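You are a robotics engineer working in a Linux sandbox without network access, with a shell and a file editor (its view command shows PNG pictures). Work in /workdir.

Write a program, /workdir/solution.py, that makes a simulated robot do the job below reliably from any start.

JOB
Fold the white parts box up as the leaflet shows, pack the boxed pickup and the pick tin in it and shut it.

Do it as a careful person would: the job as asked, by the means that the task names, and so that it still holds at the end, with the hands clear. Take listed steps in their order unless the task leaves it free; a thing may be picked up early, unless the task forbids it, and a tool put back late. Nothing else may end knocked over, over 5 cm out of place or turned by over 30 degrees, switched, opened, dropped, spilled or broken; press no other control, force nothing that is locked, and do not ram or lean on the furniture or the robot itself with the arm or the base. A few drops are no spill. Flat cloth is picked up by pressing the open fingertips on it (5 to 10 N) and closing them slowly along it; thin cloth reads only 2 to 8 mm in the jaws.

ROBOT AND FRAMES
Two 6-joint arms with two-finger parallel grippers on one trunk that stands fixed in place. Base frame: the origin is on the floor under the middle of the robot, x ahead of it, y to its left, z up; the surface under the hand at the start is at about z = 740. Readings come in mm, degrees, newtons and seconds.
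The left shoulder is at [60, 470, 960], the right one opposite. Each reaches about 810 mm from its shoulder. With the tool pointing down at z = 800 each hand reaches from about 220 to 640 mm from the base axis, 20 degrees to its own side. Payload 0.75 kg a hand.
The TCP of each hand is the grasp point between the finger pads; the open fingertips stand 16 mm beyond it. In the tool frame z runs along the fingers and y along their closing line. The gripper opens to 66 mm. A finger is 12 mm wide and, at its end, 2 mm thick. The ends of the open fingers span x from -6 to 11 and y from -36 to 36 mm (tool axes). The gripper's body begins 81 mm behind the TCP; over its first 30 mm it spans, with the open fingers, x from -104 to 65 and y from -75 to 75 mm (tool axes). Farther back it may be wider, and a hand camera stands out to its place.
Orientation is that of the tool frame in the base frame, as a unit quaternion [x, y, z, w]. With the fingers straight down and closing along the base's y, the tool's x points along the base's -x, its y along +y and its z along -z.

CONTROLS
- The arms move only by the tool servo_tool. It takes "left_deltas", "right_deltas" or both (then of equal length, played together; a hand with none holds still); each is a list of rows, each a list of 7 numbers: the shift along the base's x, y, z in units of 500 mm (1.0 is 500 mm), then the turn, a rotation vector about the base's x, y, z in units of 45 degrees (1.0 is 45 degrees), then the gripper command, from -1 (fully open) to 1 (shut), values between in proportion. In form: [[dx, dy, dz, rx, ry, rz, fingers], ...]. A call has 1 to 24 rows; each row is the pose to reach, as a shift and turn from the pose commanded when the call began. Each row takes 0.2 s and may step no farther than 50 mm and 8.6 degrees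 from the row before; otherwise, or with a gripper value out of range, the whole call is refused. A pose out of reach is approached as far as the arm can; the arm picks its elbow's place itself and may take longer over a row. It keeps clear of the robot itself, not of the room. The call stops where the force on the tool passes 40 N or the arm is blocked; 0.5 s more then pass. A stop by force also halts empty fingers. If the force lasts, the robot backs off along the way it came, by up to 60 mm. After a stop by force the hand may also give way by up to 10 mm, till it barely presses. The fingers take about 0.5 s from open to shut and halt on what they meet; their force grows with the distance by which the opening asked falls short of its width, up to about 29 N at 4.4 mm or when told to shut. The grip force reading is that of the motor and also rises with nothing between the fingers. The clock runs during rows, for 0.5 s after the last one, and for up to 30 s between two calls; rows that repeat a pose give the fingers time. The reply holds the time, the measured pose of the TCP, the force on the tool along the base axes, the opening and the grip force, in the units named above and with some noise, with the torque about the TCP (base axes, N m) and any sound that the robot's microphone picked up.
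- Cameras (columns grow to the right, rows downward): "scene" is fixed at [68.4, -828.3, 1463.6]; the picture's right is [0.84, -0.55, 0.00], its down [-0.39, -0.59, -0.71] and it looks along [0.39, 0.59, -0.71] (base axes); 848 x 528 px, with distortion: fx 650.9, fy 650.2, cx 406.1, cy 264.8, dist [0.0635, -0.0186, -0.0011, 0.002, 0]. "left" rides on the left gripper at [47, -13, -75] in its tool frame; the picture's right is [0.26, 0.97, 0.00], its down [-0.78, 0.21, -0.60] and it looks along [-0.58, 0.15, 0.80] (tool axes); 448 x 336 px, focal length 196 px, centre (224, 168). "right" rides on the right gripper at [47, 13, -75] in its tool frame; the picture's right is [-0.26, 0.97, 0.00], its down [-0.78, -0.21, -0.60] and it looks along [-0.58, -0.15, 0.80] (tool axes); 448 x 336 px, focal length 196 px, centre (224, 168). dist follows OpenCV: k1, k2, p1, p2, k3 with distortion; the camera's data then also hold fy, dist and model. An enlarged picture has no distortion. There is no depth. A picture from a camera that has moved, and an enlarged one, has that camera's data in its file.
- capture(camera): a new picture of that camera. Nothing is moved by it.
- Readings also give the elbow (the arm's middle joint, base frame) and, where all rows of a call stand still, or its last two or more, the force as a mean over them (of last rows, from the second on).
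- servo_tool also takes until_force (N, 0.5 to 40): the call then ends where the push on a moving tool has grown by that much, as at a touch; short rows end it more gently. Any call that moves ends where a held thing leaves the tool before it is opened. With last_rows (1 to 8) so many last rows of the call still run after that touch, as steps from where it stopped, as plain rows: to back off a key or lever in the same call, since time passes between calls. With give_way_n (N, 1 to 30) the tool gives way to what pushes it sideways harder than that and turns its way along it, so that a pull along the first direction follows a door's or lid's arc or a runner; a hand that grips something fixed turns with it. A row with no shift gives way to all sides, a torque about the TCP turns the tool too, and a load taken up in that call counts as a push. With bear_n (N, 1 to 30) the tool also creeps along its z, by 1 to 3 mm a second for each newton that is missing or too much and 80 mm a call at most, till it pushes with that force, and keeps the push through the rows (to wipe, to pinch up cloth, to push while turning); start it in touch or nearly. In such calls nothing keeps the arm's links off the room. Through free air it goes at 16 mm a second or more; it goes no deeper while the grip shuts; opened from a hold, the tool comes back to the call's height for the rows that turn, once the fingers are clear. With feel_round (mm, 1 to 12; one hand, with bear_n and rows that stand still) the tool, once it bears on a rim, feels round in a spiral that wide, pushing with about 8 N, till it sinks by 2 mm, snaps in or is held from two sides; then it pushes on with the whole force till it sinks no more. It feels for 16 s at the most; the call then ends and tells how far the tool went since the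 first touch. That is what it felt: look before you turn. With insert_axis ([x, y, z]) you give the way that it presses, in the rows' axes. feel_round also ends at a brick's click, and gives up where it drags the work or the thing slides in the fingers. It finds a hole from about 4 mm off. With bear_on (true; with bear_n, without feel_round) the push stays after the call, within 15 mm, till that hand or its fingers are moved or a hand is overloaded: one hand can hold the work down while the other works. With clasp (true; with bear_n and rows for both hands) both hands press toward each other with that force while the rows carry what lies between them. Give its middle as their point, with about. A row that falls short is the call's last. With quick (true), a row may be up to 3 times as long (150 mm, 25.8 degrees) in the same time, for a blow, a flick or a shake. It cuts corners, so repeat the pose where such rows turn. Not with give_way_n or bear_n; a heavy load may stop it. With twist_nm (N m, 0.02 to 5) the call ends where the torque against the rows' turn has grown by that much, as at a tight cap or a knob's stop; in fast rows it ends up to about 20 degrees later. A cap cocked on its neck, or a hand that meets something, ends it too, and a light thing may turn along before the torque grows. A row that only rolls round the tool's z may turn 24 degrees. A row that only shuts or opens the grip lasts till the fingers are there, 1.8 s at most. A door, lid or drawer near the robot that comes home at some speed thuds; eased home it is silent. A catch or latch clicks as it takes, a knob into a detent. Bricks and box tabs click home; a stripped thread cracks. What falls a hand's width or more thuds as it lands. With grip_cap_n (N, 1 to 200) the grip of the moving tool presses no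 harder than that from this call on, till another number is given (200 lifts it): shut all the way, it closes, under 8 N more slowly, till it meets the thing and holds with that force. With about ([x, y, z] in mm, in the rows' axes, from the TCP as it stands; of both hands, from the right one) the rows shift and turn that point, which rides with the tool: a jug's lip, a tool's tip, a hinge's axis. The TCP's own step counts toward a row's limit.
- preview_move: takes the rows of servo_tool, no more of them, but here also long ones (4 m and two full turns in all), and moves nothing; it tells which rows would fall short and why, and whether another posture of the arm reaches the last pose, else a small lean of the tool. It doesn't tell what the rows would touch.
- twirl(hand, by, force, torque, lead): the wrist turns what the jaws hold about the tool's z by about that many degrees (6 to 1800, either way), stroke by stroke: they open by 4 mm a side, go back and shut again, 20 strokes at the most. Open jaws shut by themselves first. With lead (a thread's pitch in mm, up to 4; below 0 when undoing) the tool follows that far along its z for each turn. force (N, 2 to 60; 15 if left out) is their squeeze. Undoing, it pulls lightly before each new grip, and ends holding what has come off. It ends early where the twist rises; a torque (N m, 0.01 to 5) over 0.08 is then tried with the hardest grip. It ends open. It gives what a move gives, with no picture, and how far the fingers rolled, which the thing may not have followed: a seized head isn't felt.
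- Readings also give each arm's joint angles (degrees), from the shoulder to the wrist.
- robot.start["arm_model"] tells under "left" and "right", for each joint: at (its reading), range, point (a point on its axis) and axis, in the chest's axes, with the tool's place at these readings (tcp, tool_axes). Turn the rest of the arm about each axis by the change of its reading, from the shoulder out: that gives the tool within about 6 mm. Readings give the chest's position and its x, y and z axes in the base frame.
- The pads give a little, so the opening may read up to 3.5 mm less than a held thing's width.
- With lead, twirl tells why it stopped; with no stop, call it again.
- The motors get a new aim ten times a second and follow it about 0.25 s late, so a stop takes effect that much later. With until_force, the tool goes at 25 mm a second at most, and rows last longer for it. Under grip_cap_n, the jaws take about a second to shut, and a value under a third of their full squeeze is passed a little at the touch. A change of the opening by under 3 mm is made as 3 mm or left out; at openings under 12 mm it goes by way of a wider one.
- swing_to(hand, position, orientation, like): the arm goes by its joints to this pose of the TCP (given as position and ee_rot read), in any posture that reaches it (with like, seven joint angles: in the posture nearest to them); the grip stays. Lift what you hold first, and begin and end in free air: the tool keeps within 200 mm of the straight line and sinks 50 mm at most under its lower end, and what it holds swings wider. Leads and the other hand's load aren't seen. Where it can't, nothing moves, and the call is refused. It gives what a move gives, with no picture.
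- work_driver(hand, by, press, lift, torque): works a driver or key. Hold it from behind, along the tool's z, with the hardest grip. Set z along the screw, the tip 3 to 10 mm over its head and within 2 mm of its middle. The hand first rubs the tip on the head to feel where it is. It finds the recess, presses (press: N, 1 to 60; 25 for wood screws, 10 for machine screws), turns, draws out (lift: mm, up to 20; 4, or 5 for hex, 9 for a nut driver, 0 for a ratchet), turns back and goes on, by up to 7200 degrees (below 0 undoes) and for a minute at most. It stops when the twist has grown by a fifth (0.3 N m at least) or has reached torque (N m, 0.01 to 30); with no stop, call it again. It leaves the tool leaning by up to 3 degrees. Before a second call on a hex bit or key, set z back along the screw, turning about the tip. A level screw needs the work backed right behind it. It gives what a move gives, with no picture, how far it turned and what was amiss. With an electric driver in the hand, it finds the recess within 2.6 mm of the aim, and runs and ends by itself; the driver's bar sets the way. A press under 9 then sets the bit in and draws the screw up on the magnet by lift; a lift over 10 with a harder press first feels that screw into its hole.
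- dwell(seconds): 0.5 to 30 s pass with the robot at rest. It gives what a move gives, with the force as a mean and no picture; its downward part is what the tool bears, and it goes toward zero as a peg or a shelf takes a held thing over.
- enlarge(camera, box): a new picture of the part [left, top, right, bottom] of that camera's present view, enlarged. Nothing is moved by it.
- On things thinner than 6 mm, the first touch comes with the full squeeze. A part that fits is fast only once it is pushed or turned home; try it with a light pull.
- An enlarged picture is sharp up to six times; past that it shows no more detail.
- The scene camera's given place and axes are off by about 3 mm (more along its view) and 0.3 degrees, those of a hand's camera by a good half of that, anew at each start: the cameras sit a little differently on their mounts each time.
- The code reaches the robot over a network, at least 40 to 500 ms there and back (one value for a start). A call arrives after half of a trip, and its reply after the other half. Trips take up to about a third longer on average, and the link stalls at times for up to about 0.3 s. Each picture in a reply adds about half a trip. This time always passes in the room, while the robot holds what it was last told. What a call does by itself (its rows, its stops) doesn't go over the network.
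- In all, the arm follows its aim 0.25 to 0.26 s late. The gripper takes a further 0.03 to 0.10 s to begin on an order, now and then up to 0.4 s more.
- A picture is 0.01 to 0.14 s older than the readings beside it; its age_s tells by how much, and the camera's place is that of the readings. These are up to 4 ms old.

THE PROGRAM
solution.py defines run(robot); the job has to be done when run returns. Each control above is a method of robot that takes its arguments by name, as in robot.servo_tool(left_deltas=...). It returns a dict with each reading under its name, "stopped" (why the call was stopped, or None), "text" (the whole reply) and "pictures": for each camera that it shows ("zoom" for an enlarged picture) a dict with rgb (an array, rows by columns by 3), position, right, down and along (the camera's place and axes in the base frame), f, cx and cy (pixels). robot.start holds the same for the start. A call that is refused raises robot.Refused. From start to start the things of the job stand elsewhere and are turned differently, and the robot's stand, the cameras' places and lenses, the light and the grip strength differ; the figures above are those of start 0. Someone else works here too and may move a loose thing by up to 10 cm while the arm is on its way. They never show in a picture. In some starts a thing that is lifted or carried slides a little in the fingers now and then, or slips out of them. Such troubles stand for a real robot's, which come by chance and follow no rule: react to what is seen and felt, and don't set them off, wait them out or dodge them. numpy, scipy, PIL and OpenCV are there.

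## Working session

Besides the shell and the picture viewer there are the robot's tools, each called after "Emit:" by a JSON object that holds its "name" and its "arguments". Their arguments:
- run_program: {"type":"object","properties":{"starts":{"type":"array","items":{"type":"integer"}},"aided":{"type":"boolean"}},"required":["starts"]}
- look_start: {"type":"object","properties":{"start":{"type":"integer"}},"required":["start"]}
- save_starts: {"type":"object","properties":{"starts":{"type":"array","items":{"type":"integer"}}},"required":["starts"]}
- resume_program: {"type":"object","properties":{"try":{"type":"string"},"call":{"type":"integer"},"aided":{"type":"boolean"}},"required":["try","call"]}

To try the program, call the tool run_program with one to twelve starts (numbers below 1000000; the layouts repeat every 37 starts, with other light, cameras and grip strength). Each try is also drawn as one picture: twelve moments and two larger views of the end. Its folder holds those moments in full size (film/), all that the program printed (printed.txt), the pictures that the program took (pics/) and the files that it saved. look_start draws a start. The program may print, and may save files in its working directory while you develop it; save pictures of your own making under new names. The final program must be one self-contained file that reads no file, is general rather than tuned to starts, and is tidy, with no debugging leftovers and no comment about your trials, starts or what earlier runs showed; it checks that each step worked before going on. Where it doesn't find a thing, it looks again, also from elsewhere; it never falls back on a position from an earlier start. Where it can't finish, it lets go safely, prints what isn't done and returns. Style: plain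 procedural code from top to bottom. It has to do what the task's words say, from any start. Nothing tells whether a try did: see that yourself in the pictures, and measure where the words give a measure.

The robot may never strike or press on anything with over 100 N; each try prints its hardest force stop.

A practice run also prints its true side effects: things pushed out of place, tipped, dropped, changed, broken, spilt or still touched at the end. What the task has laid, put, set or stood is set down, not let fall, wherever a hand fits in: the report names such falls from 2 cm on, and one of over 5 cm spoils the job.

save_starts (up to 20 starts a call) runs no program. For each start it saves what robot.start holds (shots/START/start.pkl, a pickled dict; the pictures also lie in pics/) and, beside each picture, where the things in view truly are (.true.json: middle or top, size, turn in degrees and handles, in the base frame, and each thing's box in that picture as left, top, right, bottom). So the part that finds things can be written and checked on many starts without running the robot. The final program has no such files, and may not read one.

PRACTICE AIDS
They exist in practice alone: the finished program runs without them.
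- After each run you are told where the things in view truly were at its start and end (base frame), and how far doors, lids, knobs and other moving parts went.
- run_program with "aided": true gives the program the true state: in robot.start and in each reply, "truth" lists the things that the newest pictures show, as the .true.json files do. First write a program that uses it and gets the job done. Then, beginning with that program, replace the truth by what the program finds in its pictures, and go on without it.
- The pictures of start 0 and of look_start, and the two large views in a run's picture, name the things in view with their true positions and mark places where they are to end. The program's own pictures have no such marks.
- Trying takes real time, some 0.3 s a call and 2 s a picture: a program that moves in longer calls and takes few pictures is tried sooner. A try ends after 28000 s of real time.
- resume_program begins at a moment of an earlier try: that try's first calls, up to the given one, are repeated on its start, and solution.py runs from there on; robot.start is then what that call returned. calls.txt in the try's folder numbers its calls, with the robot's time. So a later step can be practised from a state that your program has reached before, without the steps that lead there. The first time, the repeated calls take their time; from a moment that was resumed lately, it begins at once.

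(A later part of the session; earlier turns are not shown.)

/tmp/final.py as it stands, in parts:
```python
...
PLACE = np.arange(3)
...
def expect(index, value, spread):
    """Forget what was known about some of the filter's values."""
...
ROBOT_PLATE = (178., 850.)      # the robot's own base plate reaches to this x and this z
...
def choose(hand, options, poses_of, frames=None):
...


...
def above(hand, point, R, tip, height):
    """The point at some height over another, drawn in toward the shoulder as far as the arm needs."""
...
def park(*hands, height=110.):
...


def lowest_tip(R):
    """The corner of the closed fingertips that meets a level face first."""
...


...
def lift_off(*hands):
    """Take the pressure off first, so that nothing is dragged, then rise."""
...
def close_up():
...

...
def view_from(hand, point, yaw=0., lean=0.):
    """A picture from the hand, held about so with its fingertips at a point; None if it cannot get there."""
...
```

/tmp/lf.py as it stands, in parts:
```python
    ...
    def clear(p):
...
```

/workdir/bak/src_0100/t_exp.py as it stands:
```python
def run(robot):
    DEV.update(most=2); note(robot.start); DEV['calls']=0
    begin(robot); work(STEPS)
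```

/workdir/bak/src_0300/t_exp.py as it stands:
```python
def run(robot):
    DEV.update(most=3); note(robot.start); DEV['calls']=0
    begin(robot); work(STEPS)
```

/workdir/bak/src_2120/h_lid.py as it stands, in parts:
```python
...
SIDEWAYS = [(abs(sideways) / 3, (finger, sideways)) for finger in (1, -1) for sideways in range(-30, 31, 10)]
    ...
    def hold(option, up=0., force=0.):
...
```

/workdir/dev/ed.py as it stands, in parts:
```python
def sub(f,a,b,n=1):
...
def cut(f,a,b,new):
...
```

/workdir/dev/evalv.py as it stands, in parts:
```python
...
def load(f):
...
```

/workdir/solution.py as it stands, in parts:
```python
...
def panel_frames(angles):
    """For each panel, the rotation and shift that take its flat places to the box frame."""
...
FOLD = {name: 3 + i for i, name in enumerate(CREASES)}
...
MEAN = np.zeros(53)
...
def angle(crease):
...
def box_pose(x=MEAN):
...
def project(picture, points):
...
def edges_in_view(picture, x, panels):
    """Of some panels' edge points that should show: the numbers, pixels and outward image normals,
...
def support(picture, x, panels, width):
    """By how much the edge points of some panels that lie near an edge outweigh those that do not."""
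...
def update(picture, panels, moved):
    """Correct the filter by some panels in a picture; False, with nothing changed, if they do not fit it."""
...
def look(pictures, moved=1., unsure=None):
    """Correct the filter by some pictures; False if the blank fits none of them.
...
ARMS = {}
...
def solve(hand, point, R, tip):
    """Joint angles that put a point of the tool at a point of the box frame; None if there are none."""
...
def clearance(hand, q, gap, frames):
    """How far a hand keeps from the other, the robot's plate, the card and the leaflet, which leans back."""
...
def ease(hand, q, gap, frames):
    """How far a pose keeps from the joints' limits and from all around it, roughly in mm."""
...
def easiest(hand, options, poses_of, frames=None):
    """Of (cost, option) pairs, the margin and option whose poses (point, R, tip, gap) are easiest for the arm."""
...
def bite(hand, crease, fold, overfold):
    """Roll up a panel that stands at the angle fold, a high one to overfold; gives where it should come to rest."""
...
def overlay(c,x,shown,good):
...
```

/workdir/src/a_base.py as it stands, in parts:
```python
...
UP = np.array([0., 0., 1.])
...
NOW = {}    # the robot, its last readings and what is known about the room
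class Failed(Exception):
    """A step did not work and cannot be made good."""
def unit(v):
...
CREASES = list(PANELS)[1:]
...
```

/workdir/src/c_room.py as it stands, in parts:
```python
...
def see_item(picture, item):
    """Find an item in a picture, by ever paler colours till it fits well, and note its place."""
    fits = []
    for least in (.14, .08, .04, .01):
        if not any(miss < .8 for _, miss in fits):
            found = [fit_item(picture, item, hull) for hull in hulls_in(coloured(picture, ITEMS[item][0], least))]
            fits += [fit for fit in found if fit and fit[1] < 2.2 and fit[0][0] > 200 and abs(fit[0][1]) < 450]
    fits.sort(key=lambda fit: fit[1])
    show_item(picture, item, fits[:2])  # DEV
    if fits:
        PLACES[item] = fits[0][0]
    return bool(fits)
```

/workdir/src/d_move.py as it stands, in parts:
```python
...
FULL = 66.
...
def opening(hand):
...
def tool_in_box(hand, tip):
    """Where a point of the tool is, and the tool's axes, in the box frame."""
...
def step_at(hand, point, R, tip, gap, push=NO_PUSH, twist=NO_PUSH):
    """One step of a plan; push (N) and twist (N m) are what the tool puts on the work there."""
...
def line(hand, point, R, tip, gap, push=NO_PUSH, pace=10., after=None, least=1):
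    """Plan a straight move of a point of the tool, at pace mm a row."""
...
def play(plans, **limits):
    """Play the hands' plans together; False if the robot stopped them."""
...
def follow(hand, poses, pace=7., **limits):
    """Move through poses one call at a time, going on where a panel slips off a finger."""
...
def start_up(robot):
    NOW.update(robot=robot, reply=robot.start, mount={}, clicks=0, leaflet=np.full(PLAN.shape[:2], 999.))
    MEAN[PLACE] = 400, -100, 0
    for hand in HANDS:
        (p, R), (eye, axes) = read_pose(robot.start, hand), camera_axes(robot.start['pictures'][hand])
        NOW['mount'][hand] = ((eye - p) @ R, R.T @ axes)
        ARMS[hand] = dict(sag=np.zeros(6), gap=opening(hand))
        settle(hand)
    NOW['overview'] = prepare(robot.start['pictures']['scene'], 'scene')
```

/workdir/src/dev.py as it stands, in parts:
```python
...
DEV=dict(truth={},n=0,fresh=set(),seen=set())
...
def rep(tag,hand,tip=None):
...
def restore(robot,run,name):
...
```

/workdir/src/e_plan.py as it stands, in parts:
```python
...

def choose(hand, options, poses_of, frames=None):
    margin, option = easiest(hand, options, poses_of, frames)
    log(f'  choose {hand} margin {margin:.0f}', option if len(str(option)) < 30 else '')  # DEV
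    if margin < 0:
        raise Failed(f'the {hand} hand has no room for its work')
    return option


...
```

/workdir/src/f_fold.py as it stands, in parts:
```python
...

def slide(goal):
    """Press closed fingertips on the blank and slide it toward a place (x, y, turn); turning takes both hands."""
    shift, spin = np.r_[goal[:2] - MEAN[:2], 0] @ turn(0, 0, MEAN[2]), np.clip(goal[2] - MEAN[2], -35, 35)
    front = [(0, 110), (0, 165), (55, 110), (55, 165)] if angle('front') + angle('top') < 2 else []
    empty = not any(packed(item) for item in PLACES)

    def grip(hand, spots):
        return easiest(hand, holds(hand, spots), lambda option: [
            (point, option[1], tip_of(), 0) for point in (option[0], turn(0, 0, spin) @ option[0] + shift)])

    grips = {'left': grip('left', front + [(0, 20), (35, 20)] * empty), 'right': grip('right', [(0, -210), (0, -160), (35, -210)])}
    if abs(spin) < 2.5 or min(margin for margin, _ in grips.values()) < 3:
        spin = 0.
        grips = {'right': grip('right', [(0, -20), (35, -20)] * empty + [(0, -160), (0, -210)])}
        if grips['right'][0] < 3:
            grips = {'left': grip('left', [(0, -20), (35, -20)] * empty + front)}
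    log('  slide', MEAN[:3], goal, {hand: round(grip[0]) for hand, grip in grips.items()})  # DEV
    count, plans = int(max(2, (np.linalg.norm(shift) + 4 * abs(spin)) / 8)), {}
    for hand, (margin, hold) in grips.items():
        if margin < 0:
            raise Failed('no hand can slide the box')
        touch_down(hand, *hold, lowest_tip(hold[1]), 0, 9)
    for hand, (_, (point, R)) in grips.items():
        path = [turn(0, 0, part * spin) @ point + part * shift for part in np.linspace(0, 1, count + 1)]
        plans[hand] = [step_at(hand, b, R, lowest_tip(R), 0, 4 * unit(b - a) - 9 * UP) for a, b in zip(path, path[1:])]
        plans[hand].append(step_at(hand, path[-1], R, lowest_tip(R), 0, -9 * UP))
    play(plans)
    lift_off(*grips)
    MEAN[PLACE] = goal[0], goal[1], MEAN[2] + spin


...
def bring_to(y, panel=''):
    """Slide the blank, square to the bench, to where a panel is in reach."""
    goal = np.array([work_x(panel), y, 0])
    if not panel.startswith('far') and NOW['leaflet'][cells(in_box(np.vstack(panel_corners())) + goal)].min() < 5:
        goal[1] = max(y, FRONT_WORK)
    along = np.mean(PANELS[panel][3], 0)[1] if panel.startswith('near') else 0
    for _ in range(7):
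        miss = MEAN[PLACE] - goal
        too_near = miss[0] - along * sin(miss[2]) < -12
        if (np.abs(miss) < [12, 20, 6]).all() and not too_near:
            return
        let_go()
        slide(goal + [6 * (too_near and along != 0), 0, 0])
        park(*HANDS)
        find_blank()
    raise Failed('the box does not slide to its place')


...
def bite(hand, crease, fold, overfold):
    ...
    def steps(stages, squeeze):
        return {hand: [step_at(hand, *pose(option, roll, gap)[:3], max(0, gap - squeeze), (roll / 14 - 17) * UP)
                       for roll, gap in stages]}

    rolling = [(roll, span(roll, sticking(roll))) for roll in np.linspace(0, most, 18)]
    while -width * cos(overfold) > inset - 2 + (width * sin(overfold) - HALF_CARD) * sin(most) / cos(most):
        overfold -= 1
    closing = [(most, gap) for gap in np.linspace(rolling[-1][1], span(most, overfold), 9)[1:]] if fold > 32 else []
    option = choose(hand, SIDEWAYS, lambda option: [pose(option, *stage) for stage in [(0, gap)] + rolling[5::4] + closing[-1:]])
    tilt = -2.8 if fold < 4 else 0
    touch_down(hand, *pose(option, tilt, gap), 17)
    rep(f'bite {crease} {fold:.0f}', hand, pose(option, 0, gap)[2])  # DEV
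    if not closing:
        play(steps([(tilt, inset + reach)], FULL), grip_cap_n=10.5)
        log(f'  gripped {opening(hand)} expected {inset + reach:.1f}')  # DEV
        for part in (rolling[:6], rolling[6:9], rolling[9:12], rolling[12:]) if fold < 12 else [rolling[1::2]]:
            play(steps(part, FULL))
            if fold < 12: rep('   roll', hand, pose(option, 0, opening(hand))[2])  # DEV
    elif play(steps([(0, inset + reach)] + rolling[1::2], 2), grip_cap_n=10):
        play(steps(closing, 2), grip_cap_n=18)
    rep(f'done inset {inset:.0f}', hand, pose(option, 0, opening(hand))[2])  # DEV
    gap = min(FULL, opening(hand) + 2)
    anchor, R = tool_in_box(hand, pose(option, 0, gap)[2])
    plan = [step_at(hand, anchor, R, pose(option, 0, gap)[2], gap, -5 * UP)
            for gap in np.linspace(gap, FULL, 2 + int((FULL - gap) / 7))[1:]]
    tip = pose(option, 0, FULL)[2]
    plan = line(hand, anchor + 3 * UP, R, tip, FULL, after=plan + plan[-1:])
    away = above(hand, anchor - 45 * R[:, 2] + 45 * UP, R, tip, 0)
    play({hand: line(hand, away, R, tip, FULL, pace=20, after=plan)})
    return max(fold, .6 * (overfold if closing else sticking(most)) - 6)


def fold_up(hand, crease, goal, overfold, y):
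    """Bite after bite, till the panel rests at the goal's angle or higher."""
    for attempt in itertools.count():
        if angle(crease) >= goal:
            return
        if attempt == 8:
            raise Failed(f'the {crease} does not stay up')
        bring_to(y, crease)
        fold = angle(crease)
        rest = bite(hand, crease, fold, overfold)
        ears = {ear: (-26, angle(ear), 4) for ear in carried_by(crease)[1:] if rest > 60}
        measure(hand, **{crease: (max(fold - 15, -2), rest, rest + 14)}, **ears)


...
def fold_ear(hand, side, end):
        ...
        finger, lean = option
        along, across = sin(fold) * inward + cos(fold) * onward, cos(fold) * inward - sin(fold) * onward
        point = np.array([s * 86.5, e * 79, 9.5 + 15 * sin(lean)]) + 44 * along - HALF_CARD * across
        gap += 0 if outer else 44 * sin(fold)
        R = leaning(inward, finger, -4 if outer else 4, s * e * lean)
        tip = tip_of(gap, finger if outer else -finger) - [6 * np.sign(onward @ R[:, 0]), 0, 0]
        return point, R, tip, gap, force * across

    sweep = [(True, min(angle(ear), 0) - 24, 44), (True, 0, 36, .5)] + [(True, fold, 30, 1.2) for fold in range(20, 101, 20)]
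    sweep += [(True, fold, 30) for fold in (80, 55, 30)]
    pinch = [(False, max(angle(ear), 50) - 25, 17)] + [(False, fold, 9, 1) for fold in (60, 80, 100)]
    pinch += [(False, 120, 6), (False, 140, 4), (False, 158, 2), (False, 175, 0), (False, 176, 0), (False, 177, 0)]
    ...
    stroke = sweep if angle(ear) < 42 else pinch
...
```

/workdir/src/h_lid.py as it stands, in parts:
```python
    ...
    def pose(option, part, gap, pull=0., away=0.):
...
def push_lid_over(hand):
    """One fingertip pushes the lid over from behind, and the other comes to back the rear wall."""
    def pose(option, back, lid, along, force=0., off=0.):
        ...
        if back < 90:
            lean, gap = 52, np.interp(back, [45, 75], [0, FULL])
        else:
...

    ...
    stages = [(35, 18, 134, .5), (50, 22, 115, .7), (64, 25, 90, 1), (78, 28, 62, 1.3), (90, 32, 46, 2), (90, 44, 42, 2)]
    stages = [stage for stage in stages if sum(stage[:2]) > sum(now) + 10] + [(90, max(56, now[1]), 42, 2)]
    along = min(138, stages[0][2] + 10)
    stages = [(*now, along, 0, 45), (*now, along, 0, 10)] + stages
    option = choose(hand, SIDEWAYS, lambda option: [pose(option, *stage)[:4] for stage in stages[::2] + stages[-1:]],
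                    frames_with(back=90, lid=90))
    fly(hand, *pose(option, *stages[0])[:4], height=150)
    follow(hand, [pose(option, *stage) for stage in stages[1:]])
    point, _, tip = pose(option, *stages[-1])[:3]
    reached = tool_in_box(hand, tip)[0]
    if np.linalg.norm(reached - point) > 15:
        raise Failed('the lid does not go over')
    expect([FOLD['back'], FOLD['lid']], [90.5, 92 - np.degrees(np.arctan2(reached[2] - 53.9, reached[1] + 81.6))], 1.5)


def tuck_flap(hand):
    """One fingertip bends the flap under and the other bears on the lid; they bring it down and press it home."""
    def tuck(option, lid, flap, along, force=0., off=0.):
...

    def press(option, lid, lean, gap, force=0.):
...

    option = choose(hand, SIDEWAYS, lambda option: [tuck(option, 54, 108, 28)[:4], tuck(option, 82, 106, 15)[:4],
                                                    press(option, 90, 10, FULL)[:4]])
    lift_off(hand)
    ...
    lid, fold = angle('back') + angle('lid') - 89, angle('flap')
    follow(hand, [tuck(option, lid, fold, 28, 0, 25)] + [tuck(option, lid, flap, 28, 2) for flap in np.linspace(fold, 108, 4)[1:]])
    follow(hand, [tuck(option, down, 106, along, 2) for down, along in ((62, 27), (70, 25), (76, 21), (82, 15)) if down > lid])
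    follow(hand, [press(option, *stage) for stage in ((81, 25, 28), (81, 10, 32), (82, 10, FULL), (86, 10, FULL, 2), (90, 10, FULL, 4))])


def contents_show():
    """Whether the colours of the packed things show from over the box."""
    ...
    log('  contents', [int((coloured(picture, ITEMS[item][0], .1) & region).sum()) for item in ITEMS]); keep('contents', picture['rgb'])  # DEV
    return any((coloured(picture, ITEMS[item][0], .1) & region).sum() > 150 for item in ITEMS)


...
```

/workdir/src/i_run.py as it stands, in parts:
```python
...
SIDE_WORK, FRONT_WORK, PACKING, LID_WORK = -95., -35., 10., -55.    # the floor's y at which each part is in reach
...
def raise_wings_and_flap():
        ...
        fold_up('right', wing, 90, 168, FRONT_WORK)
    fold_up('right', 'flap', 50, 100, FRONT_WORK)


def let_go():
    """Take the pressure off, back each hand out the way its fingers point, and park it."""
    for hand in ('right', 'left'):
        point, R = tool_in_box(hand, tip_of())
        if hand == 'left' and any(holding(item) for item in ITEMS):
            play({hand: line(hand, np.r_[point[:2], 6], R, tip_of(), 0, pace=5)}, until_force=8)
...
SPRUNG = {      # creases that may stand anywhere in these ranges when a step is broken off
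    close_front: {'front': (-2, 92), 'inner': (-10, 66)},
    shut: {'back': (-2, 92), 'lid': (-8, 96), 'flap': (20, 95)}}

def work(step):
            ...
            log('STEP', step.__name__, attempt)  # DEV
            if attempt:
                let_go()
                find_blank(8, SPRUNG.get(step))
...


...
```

View /tmp/m0.png

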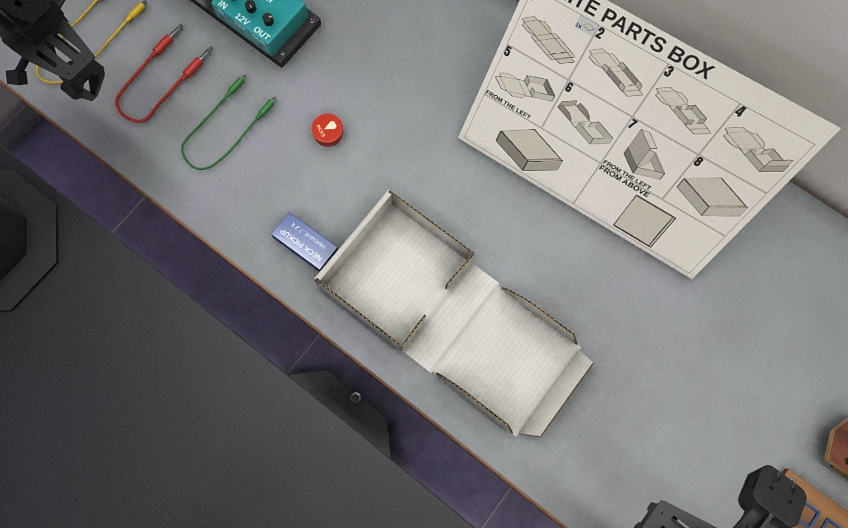

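```bash
cd /workdir; cat dev/evalv.py; cat dev/ed.py; cat dev/mk.sh; cat src/t_exp.py; cat src/t_full.txt
```

```text
# usage: evalv.py solution_file step runs...   -> summary of saved looks replayed offline
import sys,os,glob,time
from multiprocessing import Pool
exec(open(sys.argv[1]).read())
cv2.setNumThreads(1)
def log(*a): pass
def load(f):
    pics,moved,unsure,m,c,mount,T,seen,js=pickle.load(open(f,'rb'))[:9]
    MEAN[:]=m; COVARIANCE[:]=c; NOW['mount']=mount; DEV.update(truth=T,seen=set(seen),offline=True,n=0,ims=[])
    g=globals(); g['joints']=lambda h: js[h][:6]; g['opening']=lambda h: js[h][6] if len(js[h])>6 else 66.
    return [prepare(p,p['camera']) for p in pics],moved,unsure,T,seen
def one(f):
    pics,moved,unsure,T,seen=load(f); before=MEAN.copy(); t=time.time()
    ok=look(pics,moved,unsure)
    errs={k:angle(k)-T[k]['now'] for k in unsure if k in seen}
    fr=[(s[0],)+tuple(map(int,s[1:].split('/'))) for s in DEV['fits']]
    return f.split('/')[-2][:3]+f.split('/')[-2][9:].rjust(3,'_')+f[-8:-4],ok,errs,fr,(MEAN[:3]-true_place()) if 'white parts box' in seen else None,time.time()-t,{k:doubt(k) for k in unsure}
if __name__=='__main__':
    files=[f for r in sys.argv[3:] for d in sorted(glob.glob(f'/workdir/runs/{r}*')) for f in sorted(glob.glob(d+'/p*.pkl'))]
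    step=int(sys.argv[2]); files=[f for i,f in enumerate(files) if pickle.load(open(f,'rb'))[2] or (step and i%step==0)]
    with Pool(2) as P: res=P.map(one,files,4)
    print(len(res),'looks; NOFIT:',' '.join(n+':'+','.join(f'{c}{a}/{b}' for c,a,b in fr) for n,ok,_,fr,*_ in res if not ok))
    for cam in 'slr':
        v=np.array([a/max(b,1) for *_,fr,_,_,_ in res for c,a,b in fr if c==cam and b>20]); print(cam,len(v),'frac pct 5/25/50',np.round(100*np.percentile(v,[5,25,50])))
    E={}
    for n,ok,errs,*_ in res:
        for k,e in errs.items(): E.setdefault(SHORT[k][0],[]).append(e)
    print(' '.join(f'{k}:n{len(v)} med{np.median(v):.1f} mad{np.median(np.abs(v)):.1f} >3:{(np.abs(v)>3).sum()}' for k,v in E.items()))
    print('BAD',' '.join(f'{n}:{SHORT[k]}{e:+.0f}~{d[k]:.0f}' for n,ok,errs,_,_,_,d in res for k,e in errs.items() if abs(e)>4))
    print('time',np.mean([r[5] for r in res]))
def sub(f,a,b,n=1):
    f='/workdir/src/'+f; s=open(f).read(); assert s.count(a)>=1,(f,a); assert n!=1 or s.count(a)==1,(f,a,s.count(a)); open(f,'w').write(s.replace(a,b))
def cut(f,a,b,new):
    f='/workdir/src/'+f; s=open(f).read(); i=s.index(a); j=s.index(b,i) if b else len(s); open(f,'w').write(s[:i]+new+s[j:])
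cd /workdir
cat src/[a-s]_*.py src/dev.py ${1:-src/t_exp.py} > solution.py
python3 -c "import ast;ast.parse(open('solution.py').read())"
whole_job=run
def run(robot):
    DEV.update(most=4); note(robot.start); DEV['calls']=0
    whole_job(robot)
whole_job=run
def run(robot):
    DEV.update(most=4); note(robot.start); DEV['calls']=0
    whole_job(robot)
```

```bash
cd /workdir; cp -r src bak/src_0420; cat > dev/evalw.py <<'E'
# scene-only wide re-measure of wings and flap on saved looks
import sys
src=open('/workdir/dev/evalv.py').read().split("def one(f)")[0]
exec(src)
def one(f):
    pics,moved,unsure,T,seen=load(f)
    if unsure or [p['camera'] for p in pics]!=['scene'] or angle('near wing')<85 or angle('flap')<45 or angle('back')>5 or moved<5: return None
    ok=look(pics,3,{'far wing':(-2,110),'near wing':(-2,110),'flap':(-2,80)})
    return f.split('/')[-2][9:]+f[-8:-4],ok,[round(angle(k)-T[k]['now']) for k in ('far wing','near wing','flap')],[round(T[k]['now']) for k in ('far wing','near wing','flap')]
if __name__=='__main__':
    files=[f for r in sys.argv[2:] for d in sorted(glob.glob(f'/workdir/runs/{r}*')) for f in sorted(glob.glob(d+'/p*.pkl'))]
    with Pool(2) as P: res=[r for r in P.map(one,files,4) if r]
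    seen=set()
    for r in res:
        if r[0][:-4] not in seen or max(map(abs,r[2]))>2: print(r)
        seen.add(r[0][:-4])
    print(len(res))
E
time python3 dev/evalw.py solution.py 058_
```

```text
('11p136', np.True_, [-1, 0, 0], [92, 92, 58])
('11p157', np.True_, [-1, 0, 17], [92, 91, 58])
('13p143', np.True_, [21, 0, -1], [80, 93, 58])
('13p145', np.True_, [21, 0, -1], [80, 93, 58])
('13p151', np.True_, [21, 0, -1], [80, 93, 58])
('13p157', np.True_, [20, 0, 12], [80, 93, 57])
('15p144', np.True_, [-1, 0, -1], [90, 95, 58])
('15p158', np.True_, [16, 0, 27], [90, 94, 57])
('4p117', np.True_, [-1, 0, -1], [90, 94, 60])
('4p131', np.True_, [15, 0, 18], [90, 94, 59])
('40p126', np.True_, [-1, 0, -1], [94, 90, 60])
('40p144', np.True_, [-1, 0, 8], [94, 90, 59])
('5p145', np.True_, [25, 0, -1], [80, 94, 63])
('5p148', np.True_, [25, 0, -1], [80, 94, 63])
('5p154', np.True_, [25, 0, -1], [80, 94, 63])
('5p160', np.True_, [25, 0, 16], [80, 94, 62])
('53p181', np.True_, [-1, 0, 0], [95, 91, 56])
('53p183', np.True_, [0, 0, -7], [95, 91, 56])
('53p195', np.True_, [-1, 0, 11], [95, 91, 55])
('54p154', np.True_, [-1, 0, 0], [92, 91, 63])
('7p140', np.True_, [11, 0, 0], [95, 92, 60])
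('74p144', np.True_, [-1, 0, 0], [94, 92, 56])
('74p159', np.True_, [15, 0, 19], [94, 92, 56])
('76p157', np.True_, [-1, 0, -1], [93, 94, 58])
('76p171', np.True_, [11, 0, 16], [93, 94, 57])
('80p125', np.True_, [0, 0, 0], [91, 95, 58])
('80p140', np.True_, [18, 0, 20], [91, 95, 58])
56
real	1m18.084s
user	2m28.044s
sys	0m3.345s
```

```bash
cd /workdir; cat > /tmp/w.py <<'E'
import sys
sys.argv=['x','solution.py']
src=open('/workdir/dev/evalv.py').read().split("def one(f)")[0]
exec(src)
ims=[]
for f in ('runs/058_start13/p143.pkl','runs/058_start5/p145.pkl','runs/058_start7/p140.pkl'):
    pics,moved,unsure,T,seen=load(f)
    look(pics,8,{'far wing':(-2,110),'near wing':(-2,110),'flap':(-2,80)})
    c=pics[0]; x=MEAN.copy(); out=[]
    for a in range(70,112,2):
        x[FOLD['far wing']]=a; out.append(f"{a}:{support(c,x,['far wing'],3):.1f}")
    print(T['far wing']['now'],' '.join(out))
    o,ax=box_pose(); p=project(c,o+ax@[85,-215,25]).astype(int)
    crop=lambda im,k: cv2.resize(im[max(0,p[1]*k-90*k):p[1]*k+90*k,max(0,p[0]*k-110*k):p[0]*k+110*k],(440,360),interpolation=cv2.INTER_CUBIC)
    e=edges_in_view(c,MEAN,['far wing'])
    ims.append(np.vstack([crop(np.asarray(c['rgb']),1),crop(overlay(c,MEAN,e[0],np.ones(len(e[0]),bool)),1)]))
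Image.fromarray(np.hstack(ims)).save('/tmp/m0.png')
E
python3 /tmp/w.py
```

```text
79.6 70:1.3 72:2.4 74:3.8 76:4.3 78:4.5 80:4.5 82:4.3 84:3.9 86:2.9 88:1.2 90:1.0 92:1.0 94:1.5 96:3.2 98:4.0 100:4.3 102:4.2 104:3.7 106:2.6 108:1.4 110:0.9
79.9 70:1.1 72:2.2 74:3.6 76:4.2 78:4.4 80:4.4 82:4.3 84:3.9 86:3.2 88:1.1 90:0.8 92:0.7 94:0.7 96:0.7 98:1.3 100:3.2 102:4.0 104:4.4 106:4.3 108:3.9 110:3.1
95.1 70:-0.6 72:-0.6 74:-0.5 76:-0.4 78:-0.3 80:-0.2 82:-0.1 84:0.2 86:0.6 88:1.2 90:3.3 92:4.0 94:4.2 96:4.2 98:4.0 100:2.2 102:2.9 104:3.3 106:3.5 108:4.3 110:3.7
```

View /tmp/m0.png

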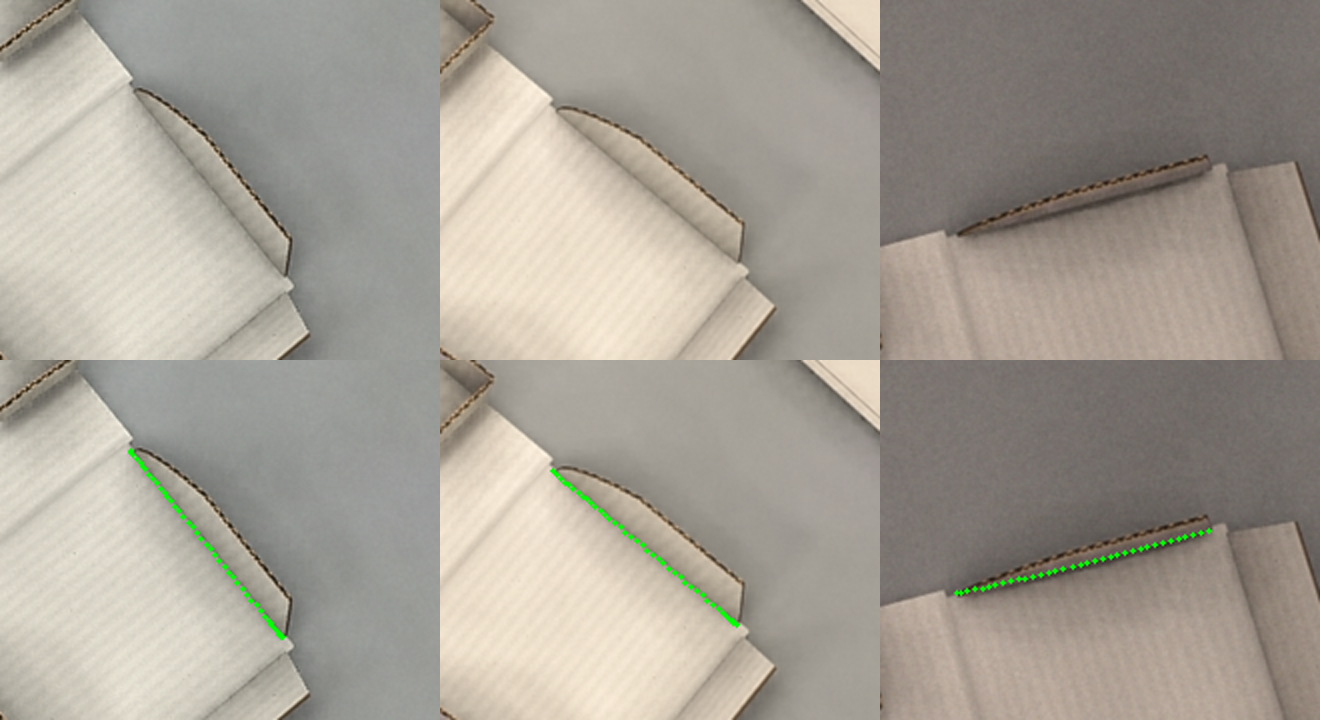

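```bash
cd /workdir; cat > /tmp/e.py <<'E'
exec(open('/workdir/dev/ed.py').read())
cut('f_fold.py',"    gap = min(FULL, opening(hand) + 2)\n","    return max(fold, .6 *",'''    tip = pose(option, 0, FULL)[2]
    for _ in range(3):
        gap = min(FULL, opening(hand) + 2)
        anchor, R = tool_in_box(hand, pose(option, 0, gap)[2])
        plan = [step_at(hand, anchor, R, pose(option, 0, gap)[2], gap, -5 * UP)
                for gap in np.linspace(gap, FULL, 2 + int((FULL - gap) / 7))[1:]]
        plan = line(hand, anchor + 3 * UP, R, tip, FULL, after=plan + plan[-1:])
        away = above(hand, anchor - 45 * R[:, 2] + 45 * UP, R, tip, 0)
        if play({hand: line(hand, away, R, tip, FULL, pace=20, after=plan)}):
            break
''')
sub('f_fold.py',"(max(fold - 15, -2), rest, rest + 14)","(max(fold - 15, -2), rest, min(rest + 14, 97))")
sub('f_fold.py',"sweep = [(True, min(angle(ear), 0) - 24, 44),","sweep = [(True, min(angle(ear), -28) - 24, 44),")
sub('f_fold.py','''def slide(goal):''','''def slide(goal, force):''')
sub('f_fold.py',"lowest_tip(hold[1]), 0, 9)","lowest_tip(hold[1]), 0, force)")
sub('f_fold.py',"4 * unit(b - a) - 9 * UP)","force * (.45 * unit(b - a) - UP))")
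sub('f_fold.py',"0, -9 * UP))\n    play(plans)\n    lift_off(*grips)\n    MEAN[PLACE] = goal[0], goal[1], MEAN[2] + spin\n",
 "0, -force * UP))\n    done = play(plans)\n    for hand in grips: rep('  slid', hand)  # DEV\n    lift_off(*grips)\n    if done:\n        MEAN[PLACE] = goal[0], goal[1], MEAN[2] + spin\n    return done\n")
sub('f_fold.py','''(x, y, turn); turning takes both hands."""''','''(x, y, turn); turning takes both hands.
    False if they are stopped."""''')
sub('f_fold.py',"    for _ in range(7):\n        miss = MEAN[PLACE] - goal","    force = 9.\n    for _ in range(8):\n        miss = MEAN[PLACE] - goal")
sub('f_fold.py',"        slide(goal + [6 * (too_near and along != 0), 0, 0])\n","        if not slide(goal + [6 * (too_near and along != 0), 0, 0], force):\n            force = max(4, force - 3)\n")
sub('c_room.py',"fit[0][0] > 200 and","fit[0][0] > NOW['edge'] + 10 and")
sub('d_move.py',"clicks=0, leaflet","clicks=0, edge=ROBOT_PLATE[0], leaflet")
sub('d_move.py',"    MEAN[PLACE] = 400, -100, 0\n","    MEAN[PLACE] = 400, -100, 0      # only the viewpoint from which the search reckons the blank's outline\n")
sub('i_run.py',"    fold_up('right', 'flap', 50, 100, FRONT_WORK)\n",'''    fold_up('right', 'flap', 50, 100, FRONT_WORK)
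    near = view_from('right', np.array([0., -215, 110]))
    park('right')
    if not look([close_up()] + [near] * bool(near), 3, SPRUNG[raise_wings_and_flap]):
        raise Failed('the box is not where it was')
    if min(angle('far wing'), angle('near wing')) < 87 or angle('flap') < 47:
        raise Failed('the wings and the flap do not stay up')
''')
sub('i_run.py',"    close_front: {'front': (-2, 92), 'inner': (-10, 66)},\n","""    raise_sides: {crease: (-2, 96) if 'side' in crease else (-44, 4) for crease in CREASES if 'side' in crease or 'ear' in crease},
    turn_ears_in: {crease: (76, 96) if 'side' in crease else (-44, 104) for crease in CREASES if 'side' in crease or 'ear' in crease},
    close_front: {'front': (-2, 92), 'inner': (-10, 66)},
    raise_wings_and_flap: {'far wing': (-2, 96), 'near wing': (-2, 96), 'flap': (-2, 80)},
""")
# lid
sub('h_lid.py',"lean, gap = 52, np.interp(back, [45, 75], [0, FULL])","lean, gap = 52, np.interp(back, [45, 75], [0, FULL]) * (along > 20)")
cut('h_lid.py',"    stages = [stage for stage in stages if sum(stage[:2])","    option = choose(hand, SIDEWAYS, lambda option: [pose(option, *stage)[:4] for stage in stages[::2]",'''    stages = [stage for stage in stages if sum(stage[:2]) > sum(now) + 10]
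    if now[0] < 80 and now[1] > 38:      # bent any further, the lid would set its wings on the ears: push at its crease
        stages = [(back, now[1], 4, 3) for back in (60, 70, 80, 89) if back > now[0]] + [(90, now[1], 18, 1)]
    stages.append((90, max(56, now[1]), 42, 2))
    along = min(138, stages[0][2] + 10)
    stages = [(*now, along, 0, 45), (*now, along, 0, 10)] + stages
''')
cut('h_lid.py',"    point, _, tip = pose(option, *stages[-1])[:3]\n","    expect([FOLD['back'], FOLD['lid']], [90.5",'''    point, _, tip = pose(option, *stages[-1])[:3]
    short = (point - tool_in_box(hand, tip)[0])[1]
    if short > 4:
        follow(hand, [pose(option, *stages[-1], -min(short, 12))])
    reached = tool_in_box(hand, tip)[0]
    if np.linalg.norm(reached - point) > 15 or reached[2] > point[2] + 8:
        raise Failed('the lid does not go over')
''')
sub('h_lid.py',"[tuck(option, 54, 108, 28)[:4], tuck(option, 82, 106, 15)[:4],","[tuck(option, 54, 110, 28)[:4], tuck(option, 82, 110, 15)[:4],")
cut('h_lid.py',"    follow(hand, [tuck(option, lid, fold, 28, 0, 25)]","    follow(hand, [press(option",'''    follow(hand, [tuck(option, lid, fold, 28, 0, 25)] + [tuck(option, lid, flap, 28, 2) for flap in np.linspace(fold, 111, 4)[1:]])
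    for flap in (110, 118, 126):
        way = [tuck(option, down, flap, along, 2) for down, along in ((62, 27), (70, 25), (76, 21), (82, 15)) if down > lid]
        follow(hand, way)
        if tool_in_box(hand, way[-1][2])[0][2] < way[-1][0][2] + 7:
            break
        follow(hand, [tuck(option, 64, flap, 27, 2)])
        look([close_up()], 6, {'lid': (50, 76), 'flap': (84, 128)})
    else:
        raise Failed('the flap does not go in')
''')
sub('h_lid.py',".sum() > 150 for item",".sum() > 300 for item")
E
python3 /tmp/e.py && sh dev/mk.sh && sed -n '/^def push_lid_over/,/^def contents_show/p' src/h_lid.py
```

```text
def push_lid_over(hand):
    """One fingertip pushes the lid over from behind, and the other comes to back the rear wall."""
    def pose(option, back, lid, along, force=0., off=0.):
        axes, shift = frames_with(back=back, lid=lid)['lid']
        point = axes @ [0, -134 - along, -HALF_CARD] + shift - off * FRONTWARD
        across, up = point[1] + 83.1, point[2] - 30
        if back < 90:
            lean, gap = 52, np.interp(back, [45, 75], [0, FULL]) * (along > 20)
        else:
            lean, gap = min(55, np.degrees(np.arctan2(up, across))), min(FULL, np.hypot(up, across))
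        return point, leaning(-FRONTWARD, option[0], lean, option[1]), tip_of(gap, option[0]), gap, force * axes[:, 2]

    now = angle('back'), angle('lid')
    stages = [(35, 18, 134, .5), (50, 22, 115, .7), (64, 25, 90, 1), (78, 28, 62, 1.3), (90, 32, 46, 2), (90, 44, 42, 2)]
    stages = [stage for stage in stages if sum(stage[:2]) > sum(now) + 10]
    if now[0] < 80 and now[1] > 38:      # bent any further, the lid would set its wings on the ears: push at its crease
        stages = [(back, now[1], 4, 3) for back in (60, 70, 80, 89) if back > now[0]] + [(90, now[1], 18, 1)]
    stages.append((90, max(56, now[1]), 42, 2))
    along = min(138, stages[0][2] + 10)
    stages = [(*now, along, 0, 45), (*now, along, 0, 10)] + stages
    option = choose(hand, SIDEWAYS, lambda option: [pose(option, *stage)[:4] for stage in stages[::2] + stages[-1:]],
                    frames_with(back=90, lid=90))
    fly(hand, *pose(option, *stages[0])[:4], height=150)
    follow(hand, [pose(option, *stage) for stage in stages[1:]])
    point, _, tip = pose(option, *stages[-1])[:3]
    short = (point - tool_in_box(hand, tip)[0])[1]
    if short > 4:
        follow(hand, [pose(option, *stages[-1], -min(short, 12))])
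    reached = tool_in_box(hand, tip)[0]
    if np.linalg.norm(reached - point) > 15 or reached[2] > point[2] + 8:
        raise Failed('the lid does not go over')
    expect([FOLD['back'], FOLD['lid']], [90.5, 92 - np.degrees(np.arctan2(reached[2] - 53.9, reached[1] + 81.6))], 1.5)


def tuck_flap(hand):
    """One fingertip bends the flap under and the other bears on the lid; they bring it down and press it home."""
    def tuck(option, lid, flap, along, force=0., off=0.):
        frames = frames_with(back=90, lid=lid, flap=flap)
        axes, shift = frames['flap']
        point = axes @ [0, -287 - along, -HALF_CARD - off] + shift
        corner = axes @ [0, -287, 0] + shift - point
        across, top = unit([0, -1, 1]), -frames['lid'][0][:, 2]
        gap = max(corner @ across + 3, (corner @ top + 2.5) / (across @ top)) if flap > 100 else 34
        return point, leaning(FRONTWARD, option[0], 45, option[1]), tip_of(gap, -option[0]), gap, force * axes[:, 2]

    def press(option, lid, lean, gap, force=0.):
        axes, shift = frames_with(back=90, lid=lid)['lid']
        point = axes @ [0, -270, -HALF_CARD] + shift
        return point, leaning(FRONTWARD, option[0], lean, option[1]), tip_of(gap, option[0]), gap, force * axes[:, 2]

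    option = choose(hand, SIDEWAYS, lambda option: [tuck(option, 54, 110, 28)[:4], tuck(option, 82, 110, 15)[:4],
                                                    press(option, 90, 10, FULL)[:4]])
    lift_off(hand)
    point, R = tuck(option, 54, angle('flap'), 28, 0, 25)[:2]
    way = [(115, 78, tool_in_box(hand, tip_of())[1]), (150, 95, R), (140, point[2] + 10, R)]
    glide(hand, through(hand, [(np.array([0., v, z]), axes, tip_of(), 0, NO_PUSH) for v, z, axes in way], 14))
    if not look([close_up(), photo(hand)], 3) or angle('back') + angle('lid') < 133:
        raise Failed('the lid does not go over')
    lid, fold = angle('back') + angle('lid') - 89, angle('flap')
    follow(hand, [tuck(option, lid, fold, 28, 0, 25)] + [tuck(option, lid, flap, 28, 2) for flap in np.linspace(fold, 111, 4)[1:]])
    for flap in (110, 118, 126):
        way = [tuck(option, down, flap, along, 2) for down, along in ((62, 27), (70, 25), (76, 21), (82, 15)) if down > lid]
        follow(hand, way)
        if tool_in_box(hand, way[-1][2])[0][2] < way[-1][0][2] + 7:
            break
        follow(hand, [tuck(option, 64, flap, 27, 2)])
        look([close_up()], 6, {'lid': (50, 76), 'flap': (84, 128)})
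    else:
        raise Failed('the flap does not go in')
    follow(hand, [press(option, *stage) for stage in ((81, 25, 28), (81, 10, 32), (82, 10, FULL), (86, 10, FULL, 2), (90, 10, FULL, 4))])


def contents_show():
```

```bash
cd /workdir; for s in 4 7 11 15 53 76 80 54 40; do awk '/STEP shut/{f=1} f' runs/058_start$s/log.txt | grep choose | tr '\n' ' '; echo; done; echo; grep -h "choose" runs/058_start*/log.txt | awk '$4<8' | wc -l;  grep -A3 "choose.*margin [0-7] " runs/058_start*/log.txt | grep -v "look\|^--" | cut -d/ -f2- | cut -c1-70 | paste - - | head -40
```

```text
  choose left margin 25    choose right margin 13 (1, 10)   choose right margin 22 (1, 0)   choose left margin 11 (-1, 10) 
  choose left margin 25    choose right margin 12 (1, 10)   choose right margin 25 (1, -10)   choose left margin 8 (-1, 10) 
  choose left margin 25    choose right margin 18 (1, 10)   choose right margin 25 (1, -10)   choose left margin 10 (-1, 10) 
  choose left margin 25    choose right margin 17 (1, 10)   choose right margin 25 (1, -10)   choose left margin 10 (-1, 10) 
  choose left margin 25    choose right margin 21 (1, 10)   choose right margin 25 (1, -10)   choose left margin 6 (-1, 10) 
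  choose left margin 23    choose right margin 22 (1, 10)   choose right margin 23 (1, 0)   choose left margin 7 (-1, 10) 
  choose left margin 25    choose right margin 17 (1, 10)   choose right margin 25 (1, -10)   choose left margin 8 (-1, 10) 
  choose left margin 25    choose right margin 11 (1, 10)   choose right margin 22 (1, 0)   choose left margin 5 (-1, 0) 
  choose left margin 25    choose right margin 18 (1, 10)   choose right margin 25 (1, 0)   choose left margin 9 (-1, 10) 

23
058_start11/log.txt:  choose right margin 7 (1, 0)	058_start11/log.txt-bite far side 0 r #111 tip=[ 79.8 -15.5   2.3] mis
058_start11/log.txt-  gripped 58.2 expected 59.7	058_start11/log.txt:  choose right margin 3 (-1, 0)
058_start11/log.txt-bite near wing 47 r #645 tip=[ -52.2 -222.1    4.7	058_start11/log.txt-done inset 30 r #647 tip=[ -55.9 -220.3    5.8] mi
058_start13/log.txt:  choose right margin 3 (1, 0)	058_start13/log.txt-bite near wing 53 r #715 tip=[ -48.2 -220.8    4.2
058_start13/log.txt-done inset 34 r #717 tip=[ -50.6 -221.6    5. ] mi	058_start13/log.txt:  choose left margin 0 (-1, 0)
058_start13/log.txt-FAILED the lid does not go over 	058_start4/log.txt:  choose right margin 6 (1, 0)
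058_start4/log.txt-bite near wing 56 r #555 tip=[ -51.3 -221.9    3.8]	058_start4/log.txt-done inset 31 r #557 tip=[ -52.  -222.4    5.4] mis
058_start40/log.txt:  choose right margin 6 (1, 0)	058_start40/log.txt-bite near wing 40 r #631 tip=[ -56.5 -222.1    3.6
058_start40/log.txt-done inset 26 r #633 tip=[ -57.6 -221.7    5.4] mi	058_start5/log.txt:  choose right margin 3 (1, 0)
058_start5/log.txt-bite near wing 54 r #702 tip=[ -47.9 -222.1    4.3]	058_start5/log.txt-done inset 34 r #704 tip=[ -51.  -222.5    5.6] mis
058_start5/log.txt:  choose left margin 1 (-1, 0)	058_start5/log.txt-    . l #943 tip=[  1.9  65.3 174.3] miss=[ 1.9  0.
058_start5/log.txt-    . l #944 tip=[  0.6  53.9 144.9] miss=[ 0.6 -1.	058_start53/log.txt:  choose right margin 2 (1, 0)
058_start53/log.txt-bite near wing 37 r #848 tip=[ -57.4 -222.2    5.2	058_start53/log.txt-done inset 25 r #850 tip=[ -59.  -221.2    6.8] mi
058_start53/log.txt:  choose left margin 6 (-1, 10)	058_start53/log.txt-    . l #1072 tip=[ -1.1  80.7 153.2] miss=[-1.1 -
058_start53/log.txt-    . l #1073 tip=[ -0.8  68.7 119.6] miss=[-0.8 -	058_start54/log.txt:  choose right margin 7 (1, 0)
058_start54/log.txt-bite near wing 39 r #771 tip=[ -56.6 -222.8    4. 	058_start54/log.txt-   force right #773 [-13.2  -5.3  31.2]
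058_start54/log.txt:  choose left margin 5 (-1, 0)	058_start54/log.txt-    . l #932 tip=[ -1.   81.4 150.3] miss=[-1.  -0
058_start54/log.txt-    . l #933 tip=[ -2.2  64.9 121.4] miss=[-2.2 -1	058_start7/log.txt:  choose right margin 5 (-1, 0)
058_start7/log.txt-bite near wing 52 r #698 tip=[ -50.5 -222.6    3.9]	058_start7/log.txt-done inset 33 r #700 tip=[ -51.2 -221.6    5.1] mis
058_start74/log.txt:  choose right margin 5 (-1, 0)	058_start74/log.txt-bite near wing 57 r #720 tip=[ -51.1 -222.8    3.6
058_start74/log.txt-   force right #722 [-13.7  -7.1  31.6]	058_start74/log.txt:  choose left margin 4 (-1, 0)
058_start74/log.txt-    . l #886 tip=[ -0.7  71.  164.4] miss=[-0.7 -1	058_start74/log.txt-    . l #887 tip=[ -0.   63.6 133. ] miss=[-0.   1
058_start76/log.txt:  choose right margin 5 (1, 20)	058_start76/log.txt-near back ear r #324 tip=[ -60.3 -112.    15.4] mi
058_start76/log.txt-near back ear r #325 tip=[-44.2 -69.9  14.5] miss=	058_start76/log.txt:  choose right margin 7 (1, 0)
058_start76/log.txt-bite near wing 36 r #787 tip=[ -56.6 -223.3    5.5	058_start76/log.txt-   force right #789 [-11.6  -5.8  32. ]
058_start76/log.txt:  choose left margin 7 (-1, 10)	058_start76/log.txt-    . l #955 tip=[  0.7  78.9 155.3] miss=[ 0.7 -0
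058_start76/log.txt-    . l #956 tip=[ -0.2  66.5 125.4] miss=[-0.2 -0	058_start80/log.txt:  choose right margin 7 (-1, 0)
058_start80/log.txt-bite near wing 53 r #624 tip=[ -50.6 -223.     3.6	058_start80/log.txt-   force right #626 [-13.2  -5.2  30.1]
```

```bash
cd /workdir; cat > /tmp/t.py <<'E'
exec(open('/workdir/solution.py').read())
def log(*a): pass
import glob
m,c,a,n,d,pl=pickle.load(open(glob.glob('/workdir/runs/058_start53/cp_close_front*')[0],'rb')); MEAN[:]=m; ARMS.update(a); NOW.update(n)
class Done(Exception): pass
def choose(hand,options,poses_of,frames=None):
    margin,option=easiest(hand,options,poses_of,frames)
    worst=min(poses_of(option),key=lambda p: ease(hand,solve(hand,*p[:3]),p[3],panel_frames(MEAN[3:17])))
    q=solve(hand,*worst[:3]); print(MEAN[:3],round(margin),option,q,round(clearance(hand,q,worst[3],panel_frames(MEAN[3:17])))); raise Done
for place in ((392,-35,0),(380,-35,0),(380,-55,0),(404,-55,0),(404,-15,0),(392,-35,5),(404,-35,-5),(380,-55,5)):
    MEAN[:3]=place; MEAN[FOLD['near wing']]=45; MEAN[FOLD['far wing']]=92
    try: bite('right','near wing',45,168)
    except Done: pass
E
python3 /tmp/t.py
```

```text
[392. -35.   0.] 4 (-1, 0) [ 27.2  47.   88.4  17.9  83.6 -71.1] 4
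[380. -35.   0.] 4 (-1, 0) [ 27.9  45.6  91.6  18.5  81.8 -71.2] 4
[380. -55.   0.] 4 (-1, 0) [ 25.7  44.5  94.2  17.1  80.9 -73.1] 4
[404. -55.   0.] 4 (-1, 0) [ 24.4  47.3  87.8  16.1  84.5 -72.9] 4
[404. -15.   0.] 4 (-1, 0) [ 28.7  49.8  82.2  18.8  86.5 -69.1] 4
[392. -35.   5.] 4 (-1, 0) [ 27.1  49.9  82.   14.6  88.  -73.7] 4
[404. -35.  -5.] 4 (-1, 0) [ 26.9  45.7  91.3  21.   81.  -68.6] 4
[380. -55.   5.] 4 (-1, 0) [ 25.6  47.1  88.1  13.7  85.  -75.6] 4
```

```bash
cd /workdir; cat > /tmp/t.py <<'E'
exec(open('/workdir/solution.py').read())
def log(*a): pass
import glob
m,c,a,n,d,pl=pickle.load(open(glob.glob('/workdir/runs/058_start53/cp_close_front*')[0],'rb')); MEAN[:]=m; ARMS.update(a); NOW.update(n)
class Done(Exception): pass
OUT=[]
def choose(hand,options,poses_of,frames=None):
    margin,option=easiest(hand,options,poses_of,frames); OUT.append(round(margin)); raise Done
def go(crease,folds,over):
    OUT.clear()
    for f in folds:
        MEAN[FOLD[crease]]=f
        try: bite('right',crease,f,over)
        except Done: pass
    return list(OUT)
folds=(0,8,15,25,33,36,40,45,52,60,70,80,88)
for place in ((392,-35,0),(380,-55,5),(404,-15,-5)):
  for wf in (90,97):
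    MEAN[:3]=place; MEAN[FOLD['far wing']]=wf
    print(place,wf,go('near wing',folds,168))
MEAN[FOLD['near wing']]=0
for place in ((392,-35,0),(345,-55,5),(404,-15,-5),(404,-15,5)):
    MEAN[:3]=place; print('far',place,go('far wing',folds,168))
MEAN[FOLD['near wing']]=MEAN[FOLD['far wing']]=93
for place in ((392,-35,0),(380,-55,5),(380,-55,-5),(404,-15,5)):
    MEAN[:3]=place; print('flap',place,go('flap',folds[:9],100))
MEAN[3:17]=0
for place in ((392,-95,0),(345,-115,5),(404,-75,-5),(404,-75,5)):
    MEAN[:3]=place; print('far side',place,go('far side',folds[:10],147))
MEAN[FOLD['far side']]=72
for place in ((392,-95,0),(380,-115,5),(380,-115,-5),(404,-75,5)):
    MEAN[:3]=place; print('near side',place,go('near side',folds[:10],147))
E
python3 /tmp/t.py
```

```text
(392, -35, 0) 90 [25, 25, 25, 25, 11, 10, 8, 6, 7, 8, 13, 17, 17]
(392, -35, 0) 97 [25, 25, 25, 25, 6, 5, 3, 1, 3, 4, 11, 15, 15]
(380, -55, 5) 90 [25, 25, 25, 25, 11, 10, 8, 6, 7, 8, 13, 17, 17]
(380, -55, 5) 97 [25, 25, 25, 25, 6, 5, 3, 1, 3, 4, 11, 15, 15]
(404, -15, -5) 90 [22, 22, 22, 23, 11, 10, 8, 6, 7, 8, 13, 17, 17]
(404, -15, -5) 97 [22, 22, 22, 23, 6, 5, 3, 1, 3, 4, 11, 15, 15]
far (392, -35, 0) [-4, -4, -9, -3, 2, 2, 3, 3, 9, 6, 13, 21, 21]
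far (345, -55, 5) [17, 17, 19, 18, 17, 17, 17, 15, 13, 15, 18, 18, 18]
far (404, -15, -5) [5, 5, 2, 3, 6, 9, 9, 12, 14, 14, 25, 25, 25]
far (404, -15, 5) [-31, -27, -28, -24, -21, -22, -19, -19, -15, -15, -1, 3, 9]
flap (392, -35, 0) [25, 25, 25, 25, 25, 25, 25, 25, 25]
flap (380, -55, 5) [13, 13, 10, 13, 13, 15, 15, 15, 16]
flap (380, -55, -5) [25, 25, 25, 25, 25, 25, 25, 25, 25]
flap (404, -15, 5) [17, 17, 18, 18, 18, 18, 18, 18, 18]
far side (392, -95, 0) [14, 14, 15, 16, 18, 18, 19, 20, 22, 23]
far side (345, -115, 5) [25, 25, 25, 25, 25, 25, 25, 25, 25, 25]
far side (404, -75, -5) [12, 12, 15, 17, 17, 17, 17, 17, 14, 14]
far side (404, -75, 5) [9, 9, 10, 10, 10, 10, 11, 11, 11, 11]
near side (392, -95, 0) [21, 21, 23, 25, 23, 23, 23, 23, 22, 21]
near side (380, -115, 5) [12, 12, 14, 17, 20, 21, 24, 23, 22, 21]
near side (380, -115, -5) [8, 8, 10, 13, 16, 18, 20, 23, 22, 21]
near side (404, -75, 5) [25, 25, 25, 24, 15, 14, 18, 18, 18, 19]
```

```bash
cd /workdir; cat > /tmp/e.py <<'E'
exec(open('/workdir/dev/ed.py').read())
sub('e_plan.py',"def choose(hand, options, poses_of, frames=None):","def choose(hand, options, poses_of, frames=None, least=0.):")
sub('e_plan.py',"    if margin < 0:\n        raise Failed(f'the {hand} hand has no room","    if margin < least:\n        raise Failed(f'the {hand} hand has no room")
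sub('h_lid.py',"press(option, 90, 10, FULL)[:4]])","press(option, 90, 10, FULL)[:4]], least=-8)")
sub('f_fold.py',"[(0, gap)] + rolling[5::4] + closing[-1:]])","[(0, gap)] + rolling[5::4] + closing[-1:]],\n                    least=-4 * (crease == 'near wing'))")
sub('f_fold.py',"    force = 9.\n    for _ in range(8):","    force, anew = 9., NOW.pop('retrying', False)\n    for attempt in range(8):")
sub('f_fold.py',".all() and not too_near:",".all() and not too_near and (attempt or not anew):")
sub('i_run.py',"            if attempt:\n                let_go()","            NOW['retrying'] = attempt > 0\n            if attempt:\n                let_go()")
sub('h_lid.py',"    lid, fold = angle('back') + angle('lid') - 89, angle('flap')\n","    MEAN[1] += DEV.pop('shift', 0)  # DEV\n    lid, fold = angle('back') + angle('lid') - 89, angle('flap')\n")
E
python3 /tmp/e.py; grep CHECKPOINT runs/058_start74/log.txt; cat > src/t_exp.py <<'E'
def run(robot):
    restore(robot,'058_','raised'); DEV.update(most=2,fails=0,shift=14)
    try:
        push_lid_over('right'); tuck_flap('left')
        expect([FOLD['back'], FOLD['lid'], FOLD['flap']], [88, 93, 87], 1.5)
        let_go(); contents_show()
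    except Failed as e: log('FAILED',e)
E
sh dev/mk.sh
```

```text
CHECKPOINT get_ready call 39
CHECKPOINT raise_sides call 308
CHECKPOINT turn_ears_in call 421
CHECKPOINT curled call 480
CHECKPOINT broken call 511
CHECKPOINT close_front call 562
CHECKPOINT raise_wings_and_flap call 782
CHECKPOINT pack call 840
CHECKPOINT raised call 870
CHECKPOINT raised call 919
CHECKPOINT raised call 944
CHECKPOINT raised call 969
```

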